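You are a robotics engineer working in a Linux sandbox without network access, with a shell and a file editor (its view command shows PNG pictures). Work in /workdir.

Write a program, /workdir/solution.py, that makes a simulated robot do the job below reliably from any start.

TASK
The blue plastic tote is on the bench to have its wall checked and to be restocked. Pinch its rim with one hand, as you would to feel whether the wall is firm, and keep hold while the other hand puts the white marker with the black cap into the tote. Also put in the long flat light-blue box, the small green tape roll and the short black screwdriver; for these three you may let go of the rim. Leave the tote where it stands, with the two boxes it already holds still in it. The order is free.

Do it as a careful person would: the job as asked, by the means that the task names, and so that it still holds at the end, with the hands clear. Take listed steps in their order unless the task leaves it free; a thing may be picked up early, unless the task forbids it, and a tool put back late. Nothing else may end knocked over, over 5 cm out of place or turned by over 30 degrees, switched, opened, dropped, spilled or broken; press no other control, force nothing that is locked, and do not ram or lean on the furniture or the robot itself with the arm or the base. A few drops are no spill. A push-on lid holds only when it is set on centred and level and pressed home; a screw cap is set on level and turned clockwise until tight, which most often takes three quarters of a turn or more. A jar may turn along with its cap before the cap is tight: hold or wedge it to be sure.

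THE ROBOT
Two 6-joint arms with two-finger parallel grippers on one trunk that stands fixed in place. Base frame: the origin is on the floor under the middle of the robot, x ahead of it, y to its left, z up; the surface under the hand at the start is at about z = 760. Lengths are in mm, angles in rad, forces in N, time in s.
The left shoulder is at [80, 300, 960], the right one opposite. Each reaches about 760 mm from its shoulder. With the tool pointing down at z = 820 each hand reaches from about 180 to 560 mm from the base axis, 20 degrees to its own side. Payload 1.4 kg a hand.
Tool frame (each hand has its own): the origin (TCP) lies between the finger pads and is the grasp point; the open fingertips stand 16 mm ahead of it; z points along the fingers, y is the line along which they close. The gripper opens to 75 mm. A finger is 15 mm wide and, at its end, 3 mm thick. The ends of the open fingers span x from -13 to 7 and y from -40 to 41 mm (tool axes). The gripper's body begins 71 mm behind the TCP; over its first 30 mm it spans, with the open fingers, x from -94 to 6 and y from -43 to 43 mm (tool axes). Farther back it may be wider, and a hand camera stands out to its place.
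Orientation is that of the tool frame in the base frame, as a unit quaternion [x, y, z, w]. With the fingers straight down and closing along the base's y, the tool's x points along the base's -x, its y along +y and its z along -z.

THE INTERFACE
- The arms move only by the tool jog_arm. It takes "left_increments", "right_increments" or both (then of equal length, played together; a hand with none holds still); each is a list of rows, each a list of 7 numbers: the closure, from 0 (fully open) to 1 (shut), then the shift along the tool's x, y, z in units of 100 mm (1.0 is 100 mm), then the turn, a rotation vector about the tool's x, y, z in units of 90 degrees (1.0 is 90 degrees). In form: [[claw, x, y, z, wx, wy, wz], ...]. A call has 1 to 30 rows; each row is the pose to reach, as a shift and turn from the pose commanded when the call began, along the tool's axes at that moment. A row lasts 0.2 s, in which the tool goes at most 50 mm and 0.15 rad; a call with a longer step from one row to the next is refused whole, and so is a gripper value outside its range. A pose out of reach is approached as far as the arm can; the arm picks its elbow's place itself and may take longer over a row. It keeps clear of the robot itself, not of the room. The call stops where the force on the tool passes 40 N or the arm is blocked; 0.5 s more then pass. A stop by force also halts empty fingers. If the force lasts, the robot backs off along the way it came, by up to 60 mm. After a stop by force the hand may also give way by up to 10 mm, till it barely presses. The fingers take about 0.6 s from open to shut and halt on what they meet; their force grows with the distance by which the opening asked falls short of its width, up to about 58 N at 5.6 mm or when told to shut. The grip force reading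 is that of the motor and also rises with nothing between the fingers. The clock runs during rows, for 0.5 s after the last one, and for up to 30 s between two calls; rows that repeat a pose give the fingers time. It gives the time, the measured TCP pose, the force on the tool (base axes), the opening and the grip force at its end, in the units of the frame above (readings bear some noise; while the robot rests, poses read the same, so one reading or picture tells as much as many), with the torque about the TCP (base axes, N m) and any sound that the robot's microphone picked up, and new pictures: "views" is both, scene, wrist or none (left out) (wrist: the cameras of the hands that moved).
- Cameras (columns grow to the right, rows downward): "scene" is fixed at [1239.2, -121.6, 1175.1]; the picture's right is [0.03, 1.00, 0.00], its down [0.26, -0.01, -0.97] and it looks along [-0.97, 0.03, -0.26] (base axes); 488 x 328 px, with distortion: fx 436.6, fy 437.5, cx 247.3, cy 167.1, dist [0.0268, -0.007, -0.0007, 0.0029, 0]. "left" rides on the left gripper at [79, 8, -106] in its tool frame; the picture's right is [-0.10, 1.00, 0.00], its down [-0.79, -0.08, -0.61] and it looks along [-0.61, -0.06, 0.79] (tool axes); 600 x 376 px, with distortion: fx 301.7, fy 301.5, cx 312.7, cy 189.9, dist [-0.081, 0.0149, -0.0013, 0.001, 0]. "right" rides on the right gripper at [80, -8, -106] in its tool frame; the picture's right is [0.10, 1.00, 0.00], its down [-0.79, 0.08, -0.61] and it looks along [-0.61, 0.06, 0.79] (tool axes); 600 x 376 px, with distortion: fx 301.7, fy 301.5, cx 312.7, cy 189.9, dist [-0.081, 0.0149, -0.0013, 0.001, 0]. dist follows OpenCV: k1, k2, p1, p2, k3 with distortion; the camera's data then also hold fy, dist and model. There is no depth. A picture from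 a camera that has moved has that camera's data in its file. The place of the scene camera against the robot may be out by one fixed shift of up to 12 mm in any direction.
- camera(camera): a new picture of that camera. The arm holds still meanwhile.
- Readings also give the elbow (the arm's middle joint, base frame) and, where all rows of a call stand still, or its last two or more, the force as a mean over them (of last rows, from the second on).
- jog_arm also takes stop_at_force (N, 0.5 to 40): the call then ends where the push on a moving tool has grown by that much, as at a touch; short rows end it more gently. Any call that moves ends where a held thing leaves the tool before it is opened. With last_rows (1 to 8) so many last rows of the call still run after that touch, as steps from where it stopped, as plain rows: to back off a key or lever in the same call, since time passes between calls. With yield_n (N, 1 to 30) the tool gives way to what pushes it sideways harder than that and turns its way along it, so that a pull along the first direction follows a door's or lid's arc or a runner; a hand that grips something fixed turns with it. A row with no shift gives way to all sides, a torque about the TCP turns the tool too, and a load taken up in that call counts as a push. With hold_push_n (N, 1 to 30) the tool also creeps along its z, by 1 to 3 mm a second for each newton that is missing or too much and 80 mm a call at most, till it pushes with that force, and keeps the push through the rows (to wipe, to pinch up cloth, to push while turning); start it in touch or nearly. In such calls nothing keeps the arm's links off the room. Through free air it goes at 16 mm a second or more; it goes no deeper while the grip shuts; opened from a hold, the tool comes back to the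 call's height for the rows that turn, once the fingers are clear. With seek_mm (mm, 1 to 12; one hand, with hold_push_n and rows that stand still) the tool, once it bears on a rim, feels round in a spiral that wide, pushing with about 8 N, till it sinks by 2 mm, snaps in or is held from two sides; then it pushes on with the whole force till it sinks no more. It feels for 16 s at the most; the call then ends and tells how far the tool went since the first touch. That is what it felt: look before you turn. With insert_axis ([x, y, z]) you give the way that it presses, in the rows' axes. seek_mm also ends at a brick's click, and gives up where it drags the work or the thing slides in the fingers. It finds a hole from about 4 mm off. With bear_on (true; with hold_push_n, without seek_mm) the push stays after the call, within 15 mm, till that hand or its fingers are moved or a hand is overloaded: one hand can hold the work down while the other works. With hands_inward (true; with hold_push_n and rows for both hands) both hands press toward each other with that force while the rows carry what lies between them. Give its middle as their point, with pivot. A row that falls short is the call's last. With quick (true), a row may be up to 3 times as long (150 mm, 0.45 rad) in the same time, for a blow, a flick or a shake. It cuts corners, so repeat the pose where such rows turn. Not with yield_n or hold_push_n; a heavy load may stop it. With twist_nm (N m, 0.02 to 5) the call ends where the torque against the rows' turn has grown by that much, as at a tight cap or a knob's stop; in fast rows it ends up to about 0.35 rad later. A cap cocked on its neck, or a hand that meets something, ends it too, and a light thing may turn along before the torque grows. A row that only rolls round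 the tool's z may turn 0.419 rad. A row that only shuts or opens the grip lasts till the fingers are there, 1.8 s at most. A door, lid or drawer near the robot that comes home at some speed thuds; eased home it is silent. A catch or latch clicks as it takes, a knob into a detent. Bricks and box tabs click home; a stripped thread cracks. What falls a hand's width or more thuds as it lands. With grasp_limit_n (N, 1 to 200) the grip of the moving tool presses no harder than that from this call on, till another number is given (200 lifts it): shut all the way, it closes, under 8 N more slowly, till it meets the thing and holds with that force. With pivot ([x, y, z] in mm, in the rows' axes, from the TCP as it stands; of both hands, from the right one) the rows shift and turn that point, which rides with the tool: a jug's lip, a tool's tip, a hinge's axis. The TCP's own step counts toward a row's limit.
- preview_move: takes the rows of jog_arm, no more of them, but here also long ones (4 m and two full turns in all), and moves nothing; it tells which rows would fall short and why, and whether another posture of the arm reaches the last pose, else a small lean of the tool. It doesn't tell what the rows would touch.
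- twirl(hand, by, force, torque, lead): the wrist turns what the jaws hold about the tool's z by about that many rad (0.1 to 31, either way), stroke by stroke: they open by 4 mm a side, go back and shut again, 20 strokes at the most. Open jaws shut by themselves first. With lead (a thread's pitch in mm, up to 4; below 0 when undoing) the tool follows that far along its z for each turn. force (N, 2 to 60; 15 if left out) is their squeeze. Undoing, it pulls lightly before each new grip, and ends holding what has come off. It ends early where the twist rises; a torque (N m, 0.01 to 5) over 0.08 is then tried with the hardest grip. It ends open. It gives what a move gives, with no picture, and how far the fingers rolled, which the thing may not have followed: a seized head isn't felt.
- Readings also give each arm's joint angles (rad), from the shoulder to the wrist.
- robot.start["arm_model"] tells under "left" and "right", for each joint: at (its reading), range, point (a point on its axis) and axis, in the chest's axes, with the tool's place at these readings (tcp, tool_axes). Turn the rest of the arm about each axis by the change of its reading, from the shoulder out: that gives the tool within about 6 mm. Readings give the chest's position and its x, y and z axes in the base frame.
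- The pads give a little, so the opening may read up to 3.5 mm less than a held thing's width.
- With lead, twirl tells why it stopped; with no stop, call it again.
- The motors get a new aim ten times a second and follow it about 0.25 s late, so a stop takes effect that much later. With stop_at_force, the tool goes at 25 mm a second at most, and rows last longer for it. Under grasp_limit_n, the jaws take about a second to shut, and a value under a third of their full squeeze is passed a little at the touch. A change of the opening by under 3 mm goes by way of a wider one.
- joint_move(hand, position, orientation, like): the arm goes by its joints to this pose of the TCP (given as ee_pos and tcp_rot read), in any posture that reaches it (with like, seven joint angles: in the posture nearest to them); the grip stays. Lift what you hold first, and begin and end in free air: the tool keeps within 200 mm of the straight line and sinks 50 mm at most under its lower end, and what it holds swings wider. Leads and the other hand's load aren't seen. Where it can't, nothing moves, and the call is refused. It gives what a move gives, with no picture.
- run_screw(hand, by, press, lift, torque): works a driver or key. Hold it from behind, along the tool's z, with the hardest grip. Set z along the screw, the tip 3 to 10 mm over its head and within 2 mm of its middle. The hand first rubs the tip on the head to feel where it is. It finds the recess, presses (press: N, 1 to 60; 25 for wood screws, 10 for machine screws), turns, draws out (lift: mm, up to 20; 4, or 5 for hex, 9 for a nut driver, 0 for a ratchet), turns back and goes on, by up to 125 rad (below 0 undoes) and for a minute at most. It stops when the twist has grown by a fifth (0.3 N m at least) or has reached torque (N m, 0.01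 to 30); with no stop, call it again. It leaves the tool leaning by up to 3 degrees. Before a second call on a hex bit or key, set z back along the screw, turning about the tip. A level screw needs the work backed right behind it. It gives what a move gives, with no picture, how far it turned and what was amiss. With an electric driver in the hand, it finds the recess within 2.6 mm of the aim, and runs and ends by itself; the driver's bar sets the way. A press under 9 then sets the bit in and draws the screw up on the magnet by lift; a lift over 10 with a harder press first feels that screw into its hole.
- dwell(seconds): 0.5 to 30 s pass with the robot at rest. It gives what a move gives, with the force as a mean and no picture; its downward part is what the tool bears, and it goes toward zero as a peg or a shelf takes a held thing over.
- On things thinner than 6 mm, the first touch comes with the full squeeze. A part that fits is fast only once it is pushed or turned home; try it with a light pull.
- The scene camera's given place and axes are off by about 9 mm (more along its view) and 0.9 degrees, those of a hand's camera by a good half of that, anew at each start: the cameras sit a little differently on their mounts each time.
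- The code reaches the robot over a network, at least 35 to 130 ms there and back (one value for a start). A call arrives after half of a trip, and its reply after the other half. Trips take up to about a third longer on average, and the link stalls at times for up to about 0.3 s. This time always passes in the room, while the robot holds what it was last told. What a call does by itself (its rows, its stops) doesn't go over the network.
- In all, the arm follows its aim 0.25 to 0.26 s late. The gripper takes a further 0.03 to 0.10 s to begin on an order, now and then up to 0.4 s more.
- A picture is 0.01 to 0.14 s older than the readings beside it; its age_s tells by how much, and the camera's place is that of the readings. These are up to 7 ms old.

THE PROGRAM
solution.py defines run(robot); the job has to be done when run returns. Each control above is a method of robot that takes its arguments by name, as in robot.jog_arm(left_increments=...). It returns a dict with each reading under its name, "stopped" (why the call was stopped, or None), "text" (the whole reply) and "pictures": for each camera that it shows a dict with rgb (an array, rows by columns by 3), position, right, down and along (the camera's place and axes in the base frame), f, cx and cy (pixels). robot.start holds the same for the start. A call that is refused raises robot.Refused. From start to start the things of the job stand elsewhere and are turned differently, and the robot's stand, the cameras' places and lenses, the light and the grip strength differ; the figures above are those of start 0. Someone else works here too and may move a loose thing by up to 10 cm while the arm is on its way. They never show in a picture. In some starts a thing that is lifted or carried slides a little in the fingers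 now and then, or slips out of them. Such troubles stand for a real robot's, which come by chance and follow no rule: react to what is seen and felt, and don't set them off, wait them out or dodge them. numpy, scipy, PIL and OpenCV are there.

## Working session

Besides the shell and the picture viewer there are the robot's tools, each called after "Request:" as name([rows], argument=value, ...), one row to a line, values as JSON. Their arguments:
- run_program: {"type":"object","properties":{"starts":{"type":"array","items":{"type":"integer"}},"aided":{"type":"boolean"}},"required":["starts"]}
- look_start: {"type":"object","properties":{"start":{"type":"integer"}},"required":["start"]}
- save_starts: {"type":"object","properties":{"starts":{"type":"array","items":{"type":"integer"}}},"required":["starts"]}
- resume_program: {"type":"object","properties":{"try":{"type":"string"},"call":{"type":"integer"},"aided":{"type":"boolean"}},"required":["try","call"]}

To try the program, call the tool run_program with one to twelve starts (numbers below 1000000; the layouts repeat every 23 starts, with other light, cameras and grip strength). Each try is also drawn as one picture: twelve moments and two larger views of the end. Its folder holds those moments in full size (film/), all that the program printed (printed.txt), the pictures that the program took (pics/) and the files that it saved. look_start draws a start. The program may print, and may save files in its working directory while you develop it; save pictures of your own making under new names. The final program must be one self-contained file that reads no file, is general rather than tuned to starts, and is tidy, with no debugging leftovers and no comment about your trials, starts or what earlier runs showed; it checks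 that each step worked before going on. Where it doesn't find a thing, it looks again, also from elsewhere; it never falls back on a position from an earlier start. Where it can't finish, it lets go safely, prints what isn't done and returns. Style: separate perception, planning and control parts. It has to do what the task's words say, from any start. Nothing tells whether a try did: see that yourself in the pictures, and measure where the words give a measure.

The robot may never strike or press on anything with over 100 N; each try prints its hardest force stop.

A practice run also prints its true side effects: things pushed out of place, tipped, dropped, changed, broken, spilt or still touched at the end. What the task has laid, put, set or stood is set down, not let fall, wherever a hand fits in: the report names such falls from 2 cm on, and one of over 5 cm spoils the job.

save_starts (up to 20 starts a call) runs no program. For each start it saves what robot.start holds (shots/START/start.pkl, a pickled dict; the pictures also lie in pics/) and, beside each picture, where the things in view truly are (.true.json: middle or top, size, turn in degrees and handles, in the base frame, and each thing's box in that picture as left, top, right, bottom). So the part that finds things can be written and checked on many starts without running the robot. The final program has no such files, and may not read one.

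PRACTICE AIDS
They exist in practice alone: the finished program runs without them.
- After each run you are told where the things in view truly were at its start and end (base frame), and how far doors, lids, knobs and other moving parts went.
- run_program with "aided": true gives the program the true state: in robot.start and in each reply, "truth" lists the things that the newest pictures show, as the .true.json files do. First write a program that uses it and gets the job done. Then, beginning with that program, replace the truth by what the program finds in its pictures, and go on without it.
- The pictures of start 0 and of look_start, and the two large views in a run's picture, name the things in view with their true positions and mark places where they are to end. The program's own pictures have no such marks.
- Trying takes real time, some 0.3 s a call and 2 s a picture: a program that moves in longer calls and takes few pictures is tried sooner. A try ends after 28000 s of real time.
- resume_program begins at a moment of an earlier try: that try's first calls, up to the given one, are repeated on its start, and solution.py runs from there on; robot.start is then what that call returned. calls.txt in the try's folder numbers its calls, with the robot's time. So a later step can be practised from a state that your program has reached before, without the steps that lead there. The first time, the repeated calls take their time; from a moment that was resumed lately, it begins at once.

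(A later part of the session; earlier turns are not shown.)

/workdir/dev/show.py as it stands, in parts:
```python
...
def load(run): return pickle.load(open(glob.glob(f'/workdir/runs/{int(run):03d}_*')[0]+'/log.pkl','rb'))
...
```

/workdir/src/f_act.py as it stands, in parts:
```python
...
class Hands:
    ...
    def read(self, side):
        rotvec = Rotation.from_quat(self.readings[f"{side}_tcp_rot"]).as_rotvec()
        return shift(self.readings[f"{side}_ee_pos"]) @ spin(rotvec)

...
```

```bash
cd /workdir; cat src/f_act.py src/z_dev.py
```

```text
# ======================================================================================
# Control
# ======================================================================================

class Setback(Exception):
    """A step didn't work out; it can be tried again."""


class Hands:
    """Moves the arms. The poses that go in and out are true ones, as far as the world knows."""

    STEP = 30.0     # mm a row

    def __init__(self, robot, world):
        self.robot, self.world = robot, world
        self.readings = dict(robot.start)
        self.closure = {side: 0.0 for side in SIDES}

    def read(self, side):
        rotvec = Rotation.from_quat(self.readings[f"{side}_tcp_rot"]).as_rotvec()
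        return shift(self.readings[f"{side}_ee_pos"]) @ spin(rotvec)

    def tool(self, side):
        return self.world.true_tool(side, self.read(side))

    def gap(self, side):
        return self.readings[f"{side}_finger_gap"]

    def spheres(self, side):
        return Posture(side, self.tool(side)).spheres(self.gap(side))

    def move(self, side, *goals, gap=None, step=STEP, **options):
        """Go through the poses in turn; tells why the move was stopped, if it was."""
        if gap is not None:
            self.closure[side] = 1 - gap / FULL_GAP
        poses = [self.read(side)]
        for goal in within_reach(side, self.world.read_tool(side, np.array(goals))):
            poses.extend(route(side, poses[-1], goal, step))
        for first in range(0, len(poses) - 1, 30):
            rows = untwist(inverse(poses[first]) @ np.array(poses[first + 1:first + 31]))
            stopped = self._jog(side, rows, **options)
            if stopped:
                return stopped
        return None

    def descend(self, side, goal, heights, **options):
        """Come down on the goal in stages, each of which makes up for the lag of the one before.

        The soft joints trail by some mm; as the tool never turns back, the lag stays much the same.
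        """
        for height in heights:
            stage = at_height(goal, min(goal[2, 3] + height, max(self.tool(side)[2, 3], goal[2, 3])))
            stopped = self.move(side, stage, **options)
            if stopped:
                return stopped
        return None

    def miss(self, side, goal):
        """From the tool to the goal, in the base frame."""
        return place_of(goal) - place_of(self.tool(side))

    def open_to(self, side, gap):
        self.closure[side] = 1 - min(gap, FULL_GAP) / FULL_GAP
        self._jog(side, np.zeros((2, 6)))

    def close(self, side, force):
        self.closure[side] = 1.0
        self._jog(side, np.zeros((4, 6)), grasp_limit_n=force)

    def shot(self, side):
        self._jog(side, np.zeros((1, 6)), views="wrist")
        return Shot(side, self.readings["pictures"][side], self.read(side), self.gap(side),
                    self.spheres(OTHER[side]))

    def _jog(self, side, twists, views="none", **options):
        rows = np.c_[np.full(len(twists), self.closure[side]), twists / np.repeat([100, 90 * DEG], 3)]
        before = self.read(side)
        reply = self.robot.jog_arm(**{f"{side}_increments": rows.tolist()}, views=views, **options)
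        self.readings.update(reply)
        self.world.hand_moved(side, before, self.read(side))
        return reply["stopped"]


class Job:
    ATTEMPTS = 6
    GRIP_FORCE = 25
    PINCH_FORCE = 15
    TOUCH_FORCE = 18
    # Places to look from: x, y (toward the hand's own side), z, heading (likewise), lean.
    SURVEY = [(300, 340, 1030, 25, 15), (370, 290, 1030, 0, 24), (300, 200, 1030, -35, 22)]
    SWEEP = [(260, 400, 980, 15, 5), (430, 440, 970, 10, 25), (440, 240, 970, -10, 25),
             (260, 180, 980, -20, 5)]
    REST = (280, 340, 1000, 0, 12)

    def __init__(self, robot):
        self.world = World()
        self.eyes = Eyes(self.world)
        self.planner = Planner(self.world)
        self.hands = Hands(robot, self.world)
        self.pinching = None        # the side that holds the rim
        self.last_side = None       # the side that last reached for something
        self.stowed = []

    # ---- the whole job

    def do(self):
        self.survey()
        for thing in GOODS:
            for _ in range(self.ATTEMPTS):
                try:
                    self.stow(thing)
                    self.stowed.append(thing)
                    break
                except Setback as setback:
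                    print(f"{thing.name}: {setback}")
            self.let_go_of_rim()

    def stow(self, thing):
        self.find(TOTE)
        self.find(thing)
        side = OTHER[self.pinching] if self.pinching else self.planner.side_for(thing)
        if thing is MARKER and not self.pinching:
            self.pinch_rim(OTHER[side])
        elif not self.pinching:
            self.rest(OTHER[side])
        later = [other for other in GOODS[GOODS.index(thing) + 1:] if self.world.knows(other)]
        transfer = self.planner.transfers([thing] + later, side, self.hands.spheres(OTHER[side]))
        if transfer is None:
            self.rest(side)
            self.let_go_of_rim()
            self.world.forget(thing)
            raise Setback("there is no way to take it up and bring it into the tote")
        self.pick_up(transfer)
        self.set_down(transfer)

    # ---- looking

    def go_to_station(self, side, station):
        x, y, z, heading, lean = station
        sign = SIDES[side]
        goal = upright([x, y * sign, z], heading * sign * DEG, lean * DEG)
        if apart(self.hands.tool(side), goal)[0] > 25:
            self.travel(side, goal, gap=FULL_GAP)

    def rest(self, side):
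        self.go_to_station(side, self.REST)

    def look(self, side, *wanted):
        return self.eyes.observe(self.hands.shot(side), wanted)

    def missing(self):
        return [thing for thing in (TOTE,) + GOODS if not self.world.knows(thing)]

    def survey(self):
        for side in SIDES:
            self.hands.open_to(side, FULL_GAP)
            shots = []
            for station in self.SURVEY:
                self.go_to_station(side, station)
                shots.append(self.hands.shot(side))
            self.rest(side)
            self.eyes.calibrate(shots)
            for shot in reversed(shots):
                self.eyes.observe(shot, self.missing())

    def find(self, thing):
        """Look round with each free hand until the thing's place is known."""
        for side in sorted(SIDES, key=lambda side: side != self.last_side):
            if side == self.pinching or self.world.knows(thing):
                continue
            if not self.pinching:
                self.rest(OTHER[side])
            for station in self.SURVEY + self.SWEEP:
                self.go_to_station(side, station)
                if thing in self.look(side, thing):
                    break
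        if not self.world.knows(thing):
            raise Setback(f"the {thing.name} wasn't found")

    def confirm(self, side, thing, expected):
        """Look again; the thing must still be about where the plan took it to be."""
        if thing not in self.look(side, thing):
            self.world.forget(thing)
            self.rise(side)
            raise Setback(f"the {thing.name} isn't where it was")
        distance, angle = apart(expected, self.world.pose(thing))
        if distance > 20 or angle > 10 * DEG:
            self.rise(side)
            raise Setback(f"the {thing.name} lies {distance:.0f} mm from where it was thought to be")

    # ---- moving

    def rise(self, side, height=TRAVEL_Z):
        tool = self.hands.tool(side)
        if tool[2, 3] < height - 10:
            self.hands.move(side, at_height(tool, height))

    def travel(self, side, goal, gap):
        self.rise(side)
        stopped = self.hands.move(side, goal, gap=gap)
        if stopped:
            raise Setback(f"the {side} hand was stopped on its way: {stopped}")

    def reach_for(self, side, thing, grip, opening, depth):
        """Bring the open fingers down round a thing, looking at it on the way."""
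        hands, expected, self.last_side = self.hands, self.world.pose(thing), side
        self.travel(side, viewpoint(expected @ grip), gap=FULL_GAP)
        self.confirm(side, thing, expected)
        goal = self.world.pose(thing) @ grip
        hands.move(side, at_height(goal, CARRY_Z), raised(goal, depth + 25), gap=opening)
        self.confirm(side, thing, expected)
        goal = self.world.pose(thing) @ grip
        hands.descend(side, goal, [depth + 12, depth + 3])
        for _ in range(2):
            if norm(hands.miss(side, goal)[:2]) > 2:
                hands.descend(side, goal, [depth + 1])
        hands.descend(side, goal, [5], stop_at_force=self.TOUCH_FORCE)
        self.confirm(side, thing, expected)
        goal = self.world.pose(thing) @ grip
        for _ in range(2):
            if norm(hands.miss(side, goal)) > 1.5:
                hands.descend(side, goal, [0], stop_at_force=self.TOUCH_FORCE)
        if norm(hands.miss(side, goal)) > 7:
            self.rise(side)
            raise Setback(f"the fingers didn't get down round the {thing.name}")

    # ---- the rim

    def pinch_rim(self, side):
        grip = self.planner.pinch(side, MARKER)
        if grip is None:
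            self.world.forget(MARKER)
            raise Setback("no place on the rim leaves room for the other hand")
        self.rest(OTHER[side])
        self.reach_for(side, TOTE, grip, PINCH_OPENING, 16)
        self.hands.close(side, self.PINCH_FORCE)
        self.pinching = side
        if not self.rim_is_held():
            self.let_go_of_rim()
            raise Setback("the fingers didn't close on the rim")

    def rim_is_held(self):
        return self.pinching and 3 < self.hands.gap(self.pinching) < 18

    def let_go_of_rim(self):
        side, self.pinching = self.pinching, None
        if side:
            self.hands.open_to(side, PINCH_OPENING)
            self.rest(side)

    # ---- the things

    def holds(self, side, thing):
        return thing.width - 9 < self.hands.gap(side) < thing.width + 5

    def check_hold(self, side, thing):
        if not self.holds(side, thing):
            self.hands.open_to(side, thing.opening)
            self.rise(side)
            raise Setback("it isn't between the fingers")

    def pick_up(self, transfer):
        thing, side = transfer.thing, transfer.side
        self.reach_for(side, thing, transfer.grip, thing.opening, thing.height)
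        self.hands.close(side, self.GRIP_FORCE)
        self.check_hold(side, thing)
        self.world.forget(thing)
        self.hands.move(side, at_height(self.hands.tool(side), CARRY_Z))
        self.check_hold(side, thing)

    def set_down(self, transfer):
        thing, side = transfer.thing, transfer.side
        goal = self.world.pose(TOTE) @ transfer.spot @ inverse(transfer.in_hand)
        self.hands.move(side, at_height(goal, CARRY_Z))
        self.check_hold(side, thing)
        shot = self.hands.shot(side)
        in_hand = self.eyes.in_hand(shot, thing, transfer.in_hand)
        self.eyes.observe(shot, [TOTE], thing, in_hand)
        goal = self.world.pose(TOTE) @ transfer.spot @ inverse(transfer.in_hand)
        gap = thing.width + RELEASE_WIDENING
        goal = raised(goal, max(0, TABLE_Z + STOCK_HEIGHT + 1 - tips_height(goal, gap)))
        goal = raised(goal, 2)
        self.hands.descend(side, goal, [34, 26])
        self.check_hold(side, thing)
        self.hands.descend(side, goal, [8, 0], stop_at_force=self.TOUCH_FORCE)
        self.check_hold(side, thing)
        self.world.put(thing, self.hands.tool(side) @ transfer.in_hand, TABLE_Z + STOCK_HEIGHT)
        self.hands.open_to(side, gap)
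        self.hands.move(side, raised(self.hands.tool(side), 30), step=12)
        self.travel(side, viewpoint(goal), gap=FULL_GAP)
        self.look(side, thing)

    def withdraw(self):
        """Leave both hands empty and clear."""
        self.let_go_of_rim()
        for side in SIDES:
            self.rest(side)


def run(robot):
    job = Job(robot)
    try:
        job.do()
    except (Setback, robot.Refused) as trouble:
        print(f"Stopped early: {trouble}")
    job.withdraw()
    left_out = [thing.name for thing in GOODS if thing not in job.stowed]
    print("Not in the tote: " + ", ".join(left_out) if left_out else "All four things are in the tote.")


# ---------------- DEV HARNESS (not in the final program) ----------------
import pickle, traceback
np.set_printoptions(suppress=True, precision=1, linewidth=200)
_NAMES={TOTE:'blue tote',MARKER:'marker pen',BOX:'nozzle strip box',TAPE:'insulating tape',SCREWDRIVER:'stubby screwdriver'}
_LOG={'calls':[],'obs':[],'inhand':[]}; _TRUTH={}; _LINES=[]
def _say(*a): _LINES.append(' '.join(str(x) for x in a))
class _Rec:
    def __init__(s,robot):
        s.robot=robot; s.start=robot.start; s.Refused=robot.Refused; s.note(robot.start); s.n=0
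    def note(s,r):
        for t in r.get('truth') or []: _TRUTH[t['name']]=t
    def jog_arm(s,**k):
        r=s.robot.jog_arm(**k); s.note(r); s.n+=1
        _LOG['calls'].append((k,r))
        h='left' if 'left_increments' in k else 'right'; rows=np.array(k[h+'_increments'])
        _say(f"  #{s.n} t{r['time_s']:.1f} {h[0]} n{len(rows)} d{rows[-1,1:4]*100} {'F' if 'stop_at_force' in k else ''} -> {r[h+'_ee_pos']} gap {r[h+'_finger_gap']} ff {r[h+'_finger_force']} F {r[h+'_contact_force']}", r['stopped'] or '', *[l for l in r['text'].split('\n') if (':' not in l[:34] or 'ound' in l) and 'joints allow' not in l])
        return r
def _tp(thing):
    t=_TRUTH.get(_NAMES[thing])
    return None if t is None else (lying(t['centre'][0],t['centre'][1],t['foot_top_z'][0],t['yaw']*DEG))
_search=search
def search(view,camera,thing,level,area):
    if not CHEAT: return _search(view,camera,thing,level,area)
    P=_tp(thing)
    if P is None or abs(P[2,3]-level)>20: return []
    c=_search(view,camera,thing,level,(P[0,3]-40,P[0,3]+40,P[1,3]-40,P[1,3]+40))
    c=[x for x in c if thing.round or abs(np.sin((yaw_of(x[0])-yaw_of(P))/(1 if thing is TOTE else 2)))<.2]
    return c[:1]+[(at_height(P,level),1)]
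_sight=Eyes._sight; _efit=Eyes._fit; _FITS=[]
def _fit2(view,camera,thing,pose):
    f=_efit(view,camera,thing,pose); _FITS.append(f); return f
Eyes._fit=staticmethod(_fit2)
def _sight2(s,view,shot,thing,level,wanted):
    _FITS.clear(); r=_sight(s,view,shot,thing,level,wanted)
    if r or (wanted and _FITS):
        e=''
        if r:
            W=s.world.pose(thing); e=f"at {W[:2,3]} {yaw_of(W)/DEG:.0f}"
            if _tp(thing) is not None: e+=f" err {W[:2,3]-_tp(thing)[:2,3]} {((yaw_of(W)-yaw_of(_tp(thing)))/DEG+90)%180-90:.1f}"
        _say('     ','SEE' if r else 'no ',thing.name[:8],int(level),e,'|',*[f"s{f.support:.2f} v{f.in_view:.2f} st{f.strain:.1f};" for f in _FITS])
    return r
Eyes._sight=_sight2
_obs=Eyes.observe
def _obs2(s,shot,wanted,held=None,in_hand=None):
    before=(s.world.state.copy(),s.world.covariance.copy(),{k.name:v for k,v in s.world.levels.items()})
    t0=s.world.true_tool(shot.side,shot.read)
    r=_obs(s,shot,wanted,held,in_hand)
    t1=s.world.true_tool(shot.side,shot.read); d=untwist(inverse(shot.read)@t1); c=untwist(inverse(t0)@t1)
    _say(f"    obs{len(_LOG['obs'])} {shot.side} hand err {d[:3]} {d[3:]/DEG} change {c[:3]} {c[3:]/DEG}")
    tr=next((r_.get('truth') for _,r_ in _LOG['calls'][::-1] if r_.get('pictures',{}).get(shot.side) is shot.picture),None)
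    _LOG['obs'].append(dict(shot=tuple(shot),wanted=[t.name for t in wanted],held=held and held.name,in_hand=in_hand,before=before,tool=t1,mount=s.mounts[shot.side],bench=s.bench_colours[shot.side],
        poses={t.name:s.world.pose(t) for t in s.world.levels},seen=[t.name for t in r],truth=tr))
    return r
Eyes.observe=_obs2
_ih=Eyes.in_hand
def _ih2(s,shot,thing,guess):
    r=_ih(s,shot,thing,guess); d=untwist(inverse(guess)@r) if r is not None else None
    _say('    in hand',thing.name,*(('none',) if d is None else (d[:3],d[3:]/DEG)))
    _LOG['inhand'].append(dict(shot=tuple(shot),thing=thing.name,guess=guess,result=r,mount=s.mounts[shot.side],bench=s.bench_colours[shot.side]))
    return r
Eyes.in_hand=_ih2
def _wrap(name):
    f=getattr(Job,name)
    def g(s,*a,**k):
        extra=''
        if a and isinstance(a[0],Transfer):
            t=a[0]; tool=s.world.pose(TOTE)@t.spot@inverse(t.in_hand)
            extra=f"{t.thing.name} {t.side} cost {t.cost:.1f} spot {t.spot[:2,3]} {yaw_of(t.spot)/DEG:.0f} tilt {np.arccos(min(1,-tool[2,2]))/DEG:.0f} slack {Posture(t.side,tool).slack:.0f} goal {place_of(tool)}"
        _say('==',name,extra)
        try: return f(s,*a,**k)
        except Setback as e: _say('!!',e); raise
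    setattr(Job,name,g)
for _n in ('survey','pinch_rim','pick_up','set_down','let_go_of_rim','withdraw'): _wrap(_n)
_run=run
def run(robot):
    try: _run(_Rec(robot))
    except Exception: print(traceback.format_exc())
    finally:
        open('trace.txt','w').write('\n'.join(_LINES)+'\n'); pickle.dump(_LOG,open('log.pkl','wb'))
```

```bash
cd /workdir; ls runs/006_start0; cat runs/006_start0/printed.txt; head -90 runs/006_start0/trace.txt | cut -c1-220
```

```text
calls.txt
film
film.png
log.pkl
pics
printed.txt
solution.py
trace.txt
marker: the fingers didn't get down round the blue tote
marker: the fingers didn't get down round the blue tote
marker: the fingers didn't get down round the blue tote
marker: the fingers didn't get down round the blue tote
marker: the fingers didn't get down round the blue tote
marker: the fingers didn't get down round the blue tote
light-blue box: the light-blue box lies 34 mm from where it was thought to be
screwdriver: the screwdriver lies 20 mm from where it was thought to be
screwdriver: the screwdriver isn't where it was
Not in the tote: marker
== survey 
  #1 t1.0 l n2 d[0. 0. 0.]  -> [396.7, 302.3, 885.6] gap 75.0 ff 0.1 F [0.0, 0.5, -0.8] 
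  #2 t2.0 l n2 d[  0.   -0.1 -32.4]  -> [393.5, 301.6, 912.3] gap 75.0 ff 0.0 F [-3.2, 0.3, -2.6] 
  #3 t4.0 l n7 d[  95.5   38.4 -116.1]  -> [302.7, 339.8, 1033.1] gap 75.0 ff 0.1 F [2.7, -0.2, 0.9] 
  #4 t4.8 l n1 d[0. 0. 0.]  -> [302.7, 339.8, 1033.1] gap 75.0 ff 0.1 F [2.4, -0.7, 1.3] 
  #5 t6.3 l n5 d[-38.3 -72.9  15.2]  -> [365.2, 294.4, 1029.4] gap 75.0 ff 0.0 F [-3.1, 2.2, -2.4] 
  #6 t7.2 l n1 d[0. 0. 0.]  -> [365.2, 294.3, 1029.4] gap 75.0 ff 0.1 F [-2.2, 1.8, -2.1] 
  #7 t8.9 l n6 d[ 61.5 -92.7 -27.7]  -> [307.0, 197.9, 1030.4] gap 75.0 ff 0.1 F [0.6, -0.6, 0.4] 
  #8 t9.7 l n1 d[0. 0. 0.]  -> [306.9, 197.6, 1030.4] gap 75.0 ff 0.0 F [2.2, 0.3, 1.3] 
  #9 t11.7 l n7 d[107.5 101.1 -11.6]  -> [280.9, 339.7, 1004.3] gap 75.0 ff 0.1 F [1.5, -1.3, 1.3] 
      SEE blue tot 760 at [ 468.6 -124.6] 77 err [13.6 -8.6] 0.2 | s0.92 v0.84 st3.7; s0.88 v0.84 st2.2;
      no  marker 760  | s0.00 v0.00 st0.0;
      SEE light-bl 760 at [531.9 181.3] 100 err [5.9 4.3] 0.5 | s0.82 v1.00 st1.0; s0.83 v1.00 st1.1;
      no  tape rol 760  | s0.00 v0.00 st0.0;
      SEE screwdri 760 at [ 513.5 -410.5] -171 err [15.5 -3.5] -7.0 | s0.62 v0.50 st1.0;
    obs0 left hand err [-6.   2.  -6.8] [-0.9 -1.9  0.5] change [-6.   2.  -6.8] [-0.9 -1.9  0.5]
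      SEE blue tot 760 at [ 467.4 -119.7] 77 err [12.4 -3.7] 0.4 | s0.93 v0.26 st1.0;
      no  marker 760  | s0.00 v0.00 st0.0;
      SEE light-bl 760 at [533.6 181.1] 100 err [7.6 4.1] -0.0 | s0.81 v1.00 st0.7;
      no  tape rol 760  | s0.00 v0.00 st0.0;
    obs1 left hand err [-6.1  3.1 -8.7] [-0.2 -2.1  0.8] change [ 0.6  2.  -1.5] [ 0.2 -0.1  0.5]
      no  marker 760  | s0.00 v0.00 st0.0;
      SEE light-bl 760 at [530.1 176.6] 99 err [ 4.1 -0.4] -0.5 | s0.73 v1.00 st0.9;
      SEE tape rol 760 at [408.9 265.3] 1 err [3.9 0.3] 84.6 | s1.00 v0.95 st0.4; s1.00 v0.95 st0.4;
    obs2 left hand err [-3.4  0.4 -7.5] [ 0.9 -2.   1.3] change [ 1.2 -2.  -0. ] [0.6 0.1 0.6]
  #10 t13.1 r n2 d[0. 0. 0.]  -> [395.5, -300.8, 884.2] gap 74.9 ff 0.1 F [-0.3, -1.0, -0.6] 
  #11 t14.2 r n2 d[  0.2   0.1 -33.8]  -> [393.2, -300.4, 911.2] gap 74.9 ff 0.0 F [-1.2, -0.7, -2.3] 
  #12 t16.2 r n7 d[  95.9  -39.  -116.8]  -> [299.3, -337.6, 1034.3] gap 74.9 ff 0.0 F [-0.9, 1.3, -2.2] 
  #13 t17.1 r n1 d[0. 0. 0.]  -> [299.3, -337.6, 1034.3] gap 74.9 ff 0.1 F [0.6, 0.3, -1.2] 
  #14 t18.9 r n6 d[-41.7  72.6  16.5]  -> [369.2, -294.8, 1029.6] gap 74.9 ff 0.0 F [-2.5, -1.3, -2.3] 
  #15 t19.6 r n1 d[0. 0. 0.]  -> [369.2, -294.7, 1029.6] gap 74.9 ff 0.1 F [-2.8, -0.5, -1.4] 
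  #16 t21.4 r n6 d[ 64.3  93.2 -30.5]  -> [305.2, -199.5, 1031.8] gap 74.9 ff 0.0 F [1.6, -0.5, 0.2] 
  #17 t22.2 r n1 d[0. 0. 0.]  -> [305.2, -199.6, 1031.8] gap 74.9 ff 0.1 F [0.7, 0.6, 0.0] 
  #18 t24.3 r n7 d[ 105.5 -100.8   -9.2]  -> [279.7, -339.0, 1001.2] gap 74.9 ff 0.1 F [-3.3, 1.5, -2.0] 
      SEE blue tot 760 at [ 472.  -113.8] 77 err [17.   2.2] 0.3 | s0.72 v0.83 st3.6;
      no  marker 760  | s1.00 v0.15 st0.8; s0.50 v0.14 st0.4;
      SEE light-bl 760 at [534.5 191.8] 101 err [ 8.5 14.8] 1.2 | s0.59 v0.57 st0.5;
      SEE tape rol 760 at [410.5 277.4] 2 err [ 5.5 12.4] 86.4 | s0.84 v1.00 st0.4;
    obs3 right hand err [ -3.3  -1.8 -16.1] [ 1.4 -2.5 -2.9] change [ -3.3  -1.8 -16.1] [ 1.4 -2.5 -2.9]
      SEE blue tot 760 at [ 477.6 -106.7] 78 err [22.6  9.3] 0.9 | s0.82 v0.52 st0.4;
      no  marker 760  | s0.71 v0.36 st1.7; s0.77 v0.35 st1.2;
      SEE screwdri 760 at [ 517.1 -402.1] -162 err [19.1  4.9] 1.9 | s0.56 v0.94 st1.5;
    obs4 right hand err [ -8.7   0.3 -14.6] [ 0.7 -3.  -3. ] change [-3.9  2.2  3.2] [ 0.  -0.3 -0.4]
      SEE blue tot 760 at [ 475.1 -109.2] 78 err [20.1  6.8] 0.7 | s0.82 v0.40 st0.6;
      SEE marker 760 at [ 442.7 -304.2] 21 err [10.7 -2.2] 0.8 | s0.98 v1.00 st0.6; s0.97 v1.00 st0.9;
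      SEE screwdri 760 at [ 513.4 -409. ] -165 err [15.4 -2. ] -1.4 | s0.82 v1.00 st1.1;
    obs5 right hand err [ -6.2  -2.5 -13.3] [-0.4 -2.9 -2.9] change [-0.6 -2.2 -0.2] [-0.7  0.4  0.1]
== pinch_rim 
  #19 t33.6 l n12 d[ -63.5 -338.4   95.4]  -> [354.1, 3.2, 922.8] gap 75.0 ff 0.1 F [-8.2, 7.4, -2.8] 
  #20 t34.4 l n1 d[0. 0. 0.]  -> [353.7, 2.3, 922.5] gap 75.0 ff 0.0 F [-4.4, 3.6, -1.0] 
      SEE blue tot 760 at [ 473.8 -111.8] 78 err [18.8  4.2] 0.8 | s0.63 v0.81 st1.1;
      SEE light-bl 760 at [547.3 155. ] 102 err [ 21.3 -22. ] 1.7 | s0.94 v0.77 st2.9;
      SEE screwdri 760 at [ 514.2 -409.4] -166 err [16.2 -2.4] -1.5 | s0.68 v1.00 st1.1;
    obs6 left hand err [-10.1  16.9  -8.4] [ 1.2 -1.2  1. ] change [4.1 3.7 0. ] [0.4 1.  1.8]
  #21 t35.8 l n3 d[-30.   -5.6  46.8]  -> [387.2, -13.5, 881.5] gap 38.1 ff 0.1 F [1.7, -3.9, 1.4] 
  #22 t36.6 l n1 d[0. 0. 0.]  -> [387.5, -13.7, 881.3] gap 38.1 ff 0.0 F [-0.6, -0.3, 0.9] 
      SEE blue tot 760 at [ 471.3 -111.8] 77 err [16.3  4.2] 0.3 | s0.59 v0.63 st0.3;
      SEE light-bl 760 at [569.   88.5] 100 err [ 43.  -88.5] 0.3 | s0.76 v0.84 st2.4;
      SEE screwdri 760 at [ 523.7 -403. ] -173 err [25.7  4. ] -9.4 | s0.87 v1.00 st1.5;
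    obs7 left hand err [-10.9  17.3  -9.1] [ 0.6 -1.4  0.7] change [ 1.7  0.3 -0.3] [-0.5 -0.1 -0.1]
  #23 t37.6 l n1 d[ 2.1  3.  14.6]  -> [389.5, -10.4, 866.9] gap 38.1 ff 0.1 F [2.8, -2.8, 2.8] 
  #24 t38.4 l n1 d[ 3.  -0.2  8.9]  -> [389.5, -10.1, 866.1] gap 38.1 ff 0.0 F [3.5, -3.4, 6.0] 
  #25 t39.9 l n1 d[ 5.5 -0.3 21.9] F -> [389.1, -10.2, 865.0] gap 38.2 ff 0.3 F [2.3, -4.4, 13.6] 
  #26 t40.6 l n1 d[0. 0. 0.]  -> [389.1, -10.2, 864.9] gap 38.0 ff 0.0 F [1.6, -1.9, 13.7] 
      SEE blue tot 760 at [ 471.3 -112.8] 77 err [16.3  3.2] 0.1 | s0.60 v0.59 st1.3;
      SEE light-bl 760 at [563.5 108.4] 101 err [ 37.5 -68.6] 0.6 | s0.66 v0.78 st2.4;
      SEE screwdri 760 at [ 524.8 -403.7] -175 err [26.8  3.3] -10.8 | s0.95 v0.75 st0.4;
    obs8 left hand err [-9.7 15.  -7.9] [ 0.4 -1.9  0.4] change [ 1.8 -1.8  1. ] [-0.1 -0.4 -0.2]
  #27 t42.3 l n1 d[ 3.7  1.8 24.7] F -> [389.1, -10.5, 863.8] gap 38.0 ff 0.1 F [-4.5, 3.0, 18.9] 
  #28 t43.9 l n1 d[ 3.4  2.1 23.7] F -> [389.0, -10.5, 862.5] gap 37.9 ff 0.6 F [-4.1, 3.0, 28.1] 
  #29 t44.9 l n2 d[ -7.7  -0.9 -45.3]  -> [389.7, -10.5, 864.7] gap 38.3 ff 0.0 F [-7.4, 4.8, 9.9] 
!! the fingers didn't get down round the blue tote
== pinch_rim 
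  #30 t50.1 l n2 d[ -6.5  -0.3 -43.2]  -> [387.0, -7.2, 870.9] gap 38.3 ff 0.1 F [-5.8, 6.5, -1.1] 
  #31 t51.3 l n3 d[ 21.6   1.6 -57.3]  -> [367.7, -1.5, 922.4] gap 75.0 ff 0.0 F [2.0, -1.2, 0.0] 
  #32 t52.1 l n1 d[0. 0. 0.]  -> [367.7, -1.5, 922.3] gap 75.0 ff 0.1 F [2.0, -2.8, 0.0] 
      SEE blue tot 760 at [ 471.3 -113.2] 77 err [16.3  2.8] 0.1 | s0.66 v0.81 st1.3;
      SEE screwdri 760 at [ 525.6 -407.9] -174 err [27.6 -0.9] -10.2 | s0.87 v1.00 st0.5;
    obs9 left hand err [-9.9 14.  -4.4] [ 1.5 -1.5 -0.2] change [-0.3 -0.2  3.7] [ 1.   0.4 -0.5]
  #33 t53.4 l n3 d[-16.9  -2.4  40.7]  -> [385.3, -9.3, 892.4] gap 38.0 ff 0.1 F [-4.0, 3.1, -1.8] 
  #34 t54.2 l n1 d[0. 0. 0.]  -> [385.3, -9.3, 892.5] gap 38.0 ff 0.1 F [-4.6, 4.6, -1.8] 
      SEE blue tot 760 at [ 471.7 -114. ] 77 err [16.7  2. ] 0.1 | s0.67 v0.69 st1.3;
      SEE screwdri 760 at [ 527.5 -411.7] -174 err [29.5 -4.7] -10.2 | s0.88 v1.00 st0.4;
    obs10 left hand err [-9.5 14.2 -2.2] [ 1.9 -1.5 -0. ] change [ 1.8 -0.1  2.3] [ 0.5 -0.   0.2]
  #35 t55.2 l n1 d[-1.7  0.8 19.6]  -> [390.7, -12.0, 874.5] gap 38.0 ff 0.0 F [-8.4, 7.8, -1.7] 
  #36 t56.0 l n1 d[ 3.2  2.5 10.1]  -> [391.1, -9.7, 865.9] gap 38.0 ff 0.1 F [1.1, -1.3, 2.6] 
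  #37 t57.2 l n1 d[ 4.2  0.2 15.5] F -> [390.6, -9.8, 865.2] gap 38.0 ff 0.0 F [3.6, -6.3, 10.3] 
  #38 t58.0 l n1 d[0. 0. 0.]  -> [390.6, -9.7, 865.3] gap 38.0 ff 0.1 F [3.7, -5.1, 9.8] 
      SEE blue tot 760 at [ 471.9 -114.5] 77 err [16.9  1.5] 0.0 | s0.58 v0.55 st1.1;
      SEE screwdri 760 at [ 529.  -414.3] -174 err [31.  -7.3] -10.2 | s0.87 v0.75 st0.4;
```

```bash
cd /workdir; cat dev/common.py dev/show.py dev/tplan.py dev/t1.py; python - <<'E'
import json
print(json.dumps(json.load(open('shots/0/pics/000_scene.true.json')) if False else None))
E
ls shots/0 shots/0/pics
```

```text
import pickle,json,time,glob,sys,numpy as np
for f in sorted(glob.glob('/workdir/src/[a-y]_*.py')): exec(compile(open(f).read(),f,'exec'))
np.set_printoptions(suppress=True,precision=1,linewidth=220)
NAMES={TOTE:'blue tote',MARKER:'marker pen',BOX:'nozzle strip box',TAPE:'insulating tape',SCREWDRIVER:'stubby screwdriver'}
def layout(s):
    T={}
    for k in (s%23,s%23+23):
        for c in ('scene','left','right'):
            try: T.update({t['name']:t for t in json.load(open(f'/workdir/shots/{k}/pics/000_{c}.true.json'))['things']})
            except FileNotFoundError: pass
    return {th:lying(*T[n]['centre'][:2],760,T[n]['yaw']*DEG) for th,n in NAMES.items()}
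def describe(side,tool):
    P=Posture(side,tool); a=tool[:3,2]
    return f"{side[0]} ({tool[0,3]:.0f},{tool[1,3]:.0f}) swiv {P.swivel/DEG:4.0f} tilt {np.arccos(-a[2])/DEG:2.0f} slack {P.slack:3.0f}"
exec(open('/workdir/dev/common.py').read())
BYNAME={t.name:t for t in (TOTE,)+GOODS}
def picture(view,k): return cv2.resize((np.clip(view.image[:,:,::-1]/1.5,0,1)**0.8*255).astype(np.uint8),None,fx=k,fy=k,interpolation=cv2.INTER_CUBIC)
def overlay(im,view,parts,pose,k):
    S,uv,n,w,_,_=view.trace(pose,parts,3)
    for a,b,ww in zip(view.project(apply(pose,S)),uv,w):
        cv2.circle(im,tuple(np.round((a+0.5)*k-0.5).astype(int).tolist()),1,(0,0,255),-1)
        if ww>0.2: cv2.circle(im,tuple(np.round((b+0.5)*k-0.5).astype(int).tolist()),1,(0,255,0),-1)
def mkview(o):
    shot=Shot(*o['shot']); v=View(shot.picture,o['bench']); v.hide_gripper(inverse(o['mount']),shot.gap); return shot,v
def montage(ims,cols,path='/workdir/dev/z.png'):
    while len(ims)%cols: ims.append(np.zeros_like(ims[0]))
    cv2.imwrite(path,np.vstack([np.hstack(ims[i:i+cols]) for i in range(0,len(ims),cols)]))
def load(run): return pickle.load(open(glob.glob(f'/workdir/runs/{int(run):03d}_*')[0]+'/log.pkl','rb'))
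if __name__=='__main__' and sys.argv[0].endswith('show.py'):
    ims=[]; n=len(sys.argv)-1; k=1.5 if n<=6 else 1 if n<=12 else 0.75; cache={}
    for a in sys.argv[1:]:
        run,i=a.split(':'); log=cache.get(run) or cache.setdefault(run,load(run))
        if i[0]=='h':
            o=log['inhand'][int(i[1:])]; shot,v=mkview(o); im=picture(v,k)
            overlay(im,v,BYNAME[o['thing']].parts,inverse(o['mount'])@(o['guess'] if o['result'] is None else o['result']),k)
        else:
            o=log['obs'][int(i)]; shot,v=mkview(o); im=picture(v,k); cam=o['tool']@o['mount']
            for nme,P in o['poses'].items():
                if nme in o['seen'] or nme in o['wanted']: overlay(im,v,BYNAME[nme].parts,inverse(cam)@P,k)
        m=cv2.resize(v.usable,None,fx=k,fy=k,interpolation=cv2.INTER_NEAREST).astype(np.uint8)
        cv2.drawContours(im,cv2.findContours(m,cv2.RETR_LIST,cv2.CHAIN_APPROX_SIMPLE)[0],-1,(0,160,160),1)
        cv2.putText(im,a,(5,20),0,0.6,(0,255,255),2); ims.append(im)
    montage(ims,2 if n<=6 else 3 if n<=12 else 4)
exec(open('/workdir/dev/common.py').read())
for s in (map(int,sys.argv[1:]) if len(sys.argv)>1 else range(23)):
    w=World(); L=layout(s)
    for th,P in L.items(): w.put(th,P,760.)
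    pl=Planner(w); t0=time.time()
    pin=pl.pinch('left',MARKER)
    if pin is None: print(s,'NO PINCH'); continue
    tool=w.pose(TOTE)@pin
    print(s,'pinch',pin[:2,3],describe('left',tool),f'{time.time()-t0:.1f}s')
    rem=list(GOODS)
    while rem:
        th=rem[0]; side=pl.side_for(th); t0=time.time()
        other=Posture('left',tool).spheres(12) if th is MARKER else Posture(OTHER[side],upright([300,-330*SIDES[side],1000],0,.2)).spheres(75)
        tr=pl.transfers(rem,side,other)
        if tr is None: print('   ',th.name,'NONE'); rem.pop(0); continue
        pt=w.pose(TOTE)@tr.spot@inverse(tr.in_hand)
        print('   ',th.name[:6].ljust(6),f'c {tr.cost:4.1f}','pick',describe(side,w.pose(th)@tr.grip),'| spot',tr.spot[:2,3],f'{yaw_of(tr.spot)/DEG:4.0f}',describe(side,pt),f'other {clear_of(other,Posture(side,pt).spheres(30)):.0f} {time.time()-t0:.1f}s')
        w.put(th,w.pose(TOTE)@tr.spot,826.); rem.pop(0)
import pickle,json,time,numpy as np
for f in 'a_base b_things c_see'.split(): exec(open(f'/workdir/src/{f}.py').read())
np.set_printoptions(suppress=True,precision=2,linewidth=200)
NAMES={TOTE:'blue tote',MARKER:'marker pen',BOX:'nozzle strip box',TAPE:'insulating tape',SCREWDRIVER:'stubby screwdriver'}
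def bench(im):
    im=im.astype(np.float32); lum=im.mean(2); sat=(im.max(2)-im.min(2))/(im.max(2)+1)
    return np.median(im[(sat<0.3)&(lum>np.percentile(lum,55))&(im.max(2)<250)],0)
log=pickle.load(open('/workdir/runs/003_start0/log.pkl','rb'))
truth={t['name']:t for t in log[0][3]['truth']}
for h in SIDES:
  bc=bench(log[0][3]['pictures'][h]['rgb'])
  for i,(_,_,_,r) in enumerate(log[:22]):
    if h not in r.get('pictures',{}): continue
    T=shift(r[h+'_ee_pos'])@spin(Rotation.from_quat(r[h+'_tcp_rot']).as_rotvec())
    v=View(r['pictures'][h],bc); v.hide_gripper(inverse(CAMERA_MOUNTS[h]),75); cam=T@CAMERA_MOUNTS[h]
    for th,n in NAMES.items():
        t0=time.time()
        c=search(v,cam,th,760,(280,700,-650,650)); t1=time.time()
        out=''
        for P,sc in c:
            f=fit_outline(v,th.parts,inverse(cam)@P,[15,15,10,.05,.05,.15],10)
            out+=f" | {'*' if norm(P[:2,3]-truth[n]['centre'][:2])<45 else ' '} ncc {sc:.2f} sup {f.support:.2f} vis {f.in_view:.2f} st {f.strain:.1f}"
        if out: print(h,i,th.name[:8].ljust(8),f'{t1-t0:.2f}',out)
null
shots/0:
pics
start.pkl

shots/0/pics:
000_left.json
000_left.png
000_left.true.json
000_right.json
000_right.png
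000_right.true.json
000_scene.json
000_scene.png
000_scene.true.json
```

```bash
cd /workdir; python - <<'E'
import re
s=open('dev/show.py').read()
s=s.replace("def load(run): return pickle.load(open(glob.glob(f'/workdir/runs/{int(run):03d}_*')[0]+'/log.pkl','rb'))",
"def rundir(run):\n    a=str(run).split('.'); return glob.glob(f'/workdir/runs/{int(a[0]):03d}_'+('*' if len(a)<2 else 'start'+a[1]))[0]\ndef load(run): return pickle.load(open(rundir(run)+'/log.pkl','rb'))")
open('dev/show.py','w').write(s)
E
python dev/show.py 6.0:6 6.0:7 6.0:8 6.0:11; cat shots/0/pics/000_left.true.json | head -60
```

```text
{"time_s": 0.0, "things": [{"name": "marker pen", "centre": [432.0, -302.0, 769.0], "size": [135.0, 20.0, 18.0], "yaw": 20.0, "tilt": 0, "foot_top_z": [760.0, 778.0]}, {"name": "blue tote", "centre": [455.0, -116.0, 804.0], "size": [208.0, 284.0, 88.0], "yaw": 77.0, "tilt": 0, "foot_top_z": [760.0, 848.0], "box": [-6, 149, 72, 332]}, {"name": "nozzle strip box", "centre": [526.0, 177.0, 770.0], "size": [205.0, 46.0, 20.0], "yaw": 100.0, "tilt": 0, "foot_top_z": [760.0, 780.0], "box": [115, 175, 306, 253]}, {"name": "insulating tape", "centre": [405.0, 265.0, 769.0], "size": [62.0, 62.0, 19.0], "yaw": -84.0, "tilt": 0, "foot_top_z": [760.0, 779.0], "box": [221, 55, 305, 140]}, {"name": "stubby screwdriver", "centre": [498.0, -407.0, 776.0], "size": [95.0, 36.0, 33.0], "yaw": -164.0, "tilt": 0, "foot_top_z": [760.0, 793.0], "handles": [[523.0, -400.0, 776.0]]}, {"name": "filter box", "centre": [435.0, -156.0, 795.0], "size": [210.0, 78.0, 62.0], "yaw": 167.0, "tilt": 0, "foot_top_z": [764.0, 826.0]}, {"name": "swab box", "centre": [465.0, -74.0, 795.0], "size": [220.0, 78.0, 62.0], "yaw": 167.0, "tilt": 0, "foot_top_z": [764.0, 826.0]}, {"name": "lint-free foam pad",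 "centre": [635.0, -375.0, 776.0], "corners": [[684.0, -353.0, 763.0], [596.0, -338.0, 763.0], [586.0, -397.0, 777.0], [674.0, -412.0, 789.0]], "top_z": 792.0}, {"name": "blue print button", "centre": [685.0, -262.0, 788.0], "handles": [[685.0, -262.0, 795.0]], "moves": "slides", "axis": [0.0, 0.0, -1.0], "now": -0.0, "shut_open": [0.0, 4.0]}, {"name": "cartridge drawer", "centre": [480.0, -140.0, 609.0], "handles": [[307.0, -140.0, 650.0]], "moves": "slides", "axis": [-1.0, 0.0, 0.0], "now": 0.0, "shut_open": [0.0, 340.0]}, {"name": "ink cartridge", "centre": [727.0, 210.0, 835.0], "size": [60.0, 20.0, 90.0], "yaw": -90.0, "tilt": 0, "foot_top_z": [790.0, 880.0]}, {"name": "proof printer power switch", "centre": [750.0, -262.0, 790.0], "handles": [[750.0, -262.0, 796.0]], "moves": "turns", "axis": [0.0, 0.0, -1.0], "pivot": [750.0, -262.0, 780.0], "now": 90.0, "shut_open": [0.0, 90.0], "box": [0, 328, 23, 346]}, {"name": "bench scale tare button", "centre": [634.0, -575.0, 779.0], "handles": [[634.0, -575.0, 781.0]], "moves": "slides", "axis": [0.0, 0.0, -1.0], "now": -0.0, "shut_open": [0.0, 2.0]}, {"name": "lab beaker", "centre": [770.0, -380.0, 807.0], "size": [75.0, 71.0, 95.0], "yaw": -90.0, "tilt": 0, "foot_top_z": [760.0, 855.0]}, {"name": "proof head", "centre": [792.0, 210.0, 865.0], "handles": [[777.0, 210.0, 892.0]], "moves": "slides", "axis": [0.0, -1.0, 0.0], "now": 0.0, "shut_open": [0.0, 350.0], "box": [245, 314, 301, 336]}, {"name": "bench scale", "centre": [720.0, -520.0, 769.0], "size": [170.0, 220.0, 18.0], "yaw": -90.0, "tilt": 0, "foot_top_z": [760.0, 778.0]}]}
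```

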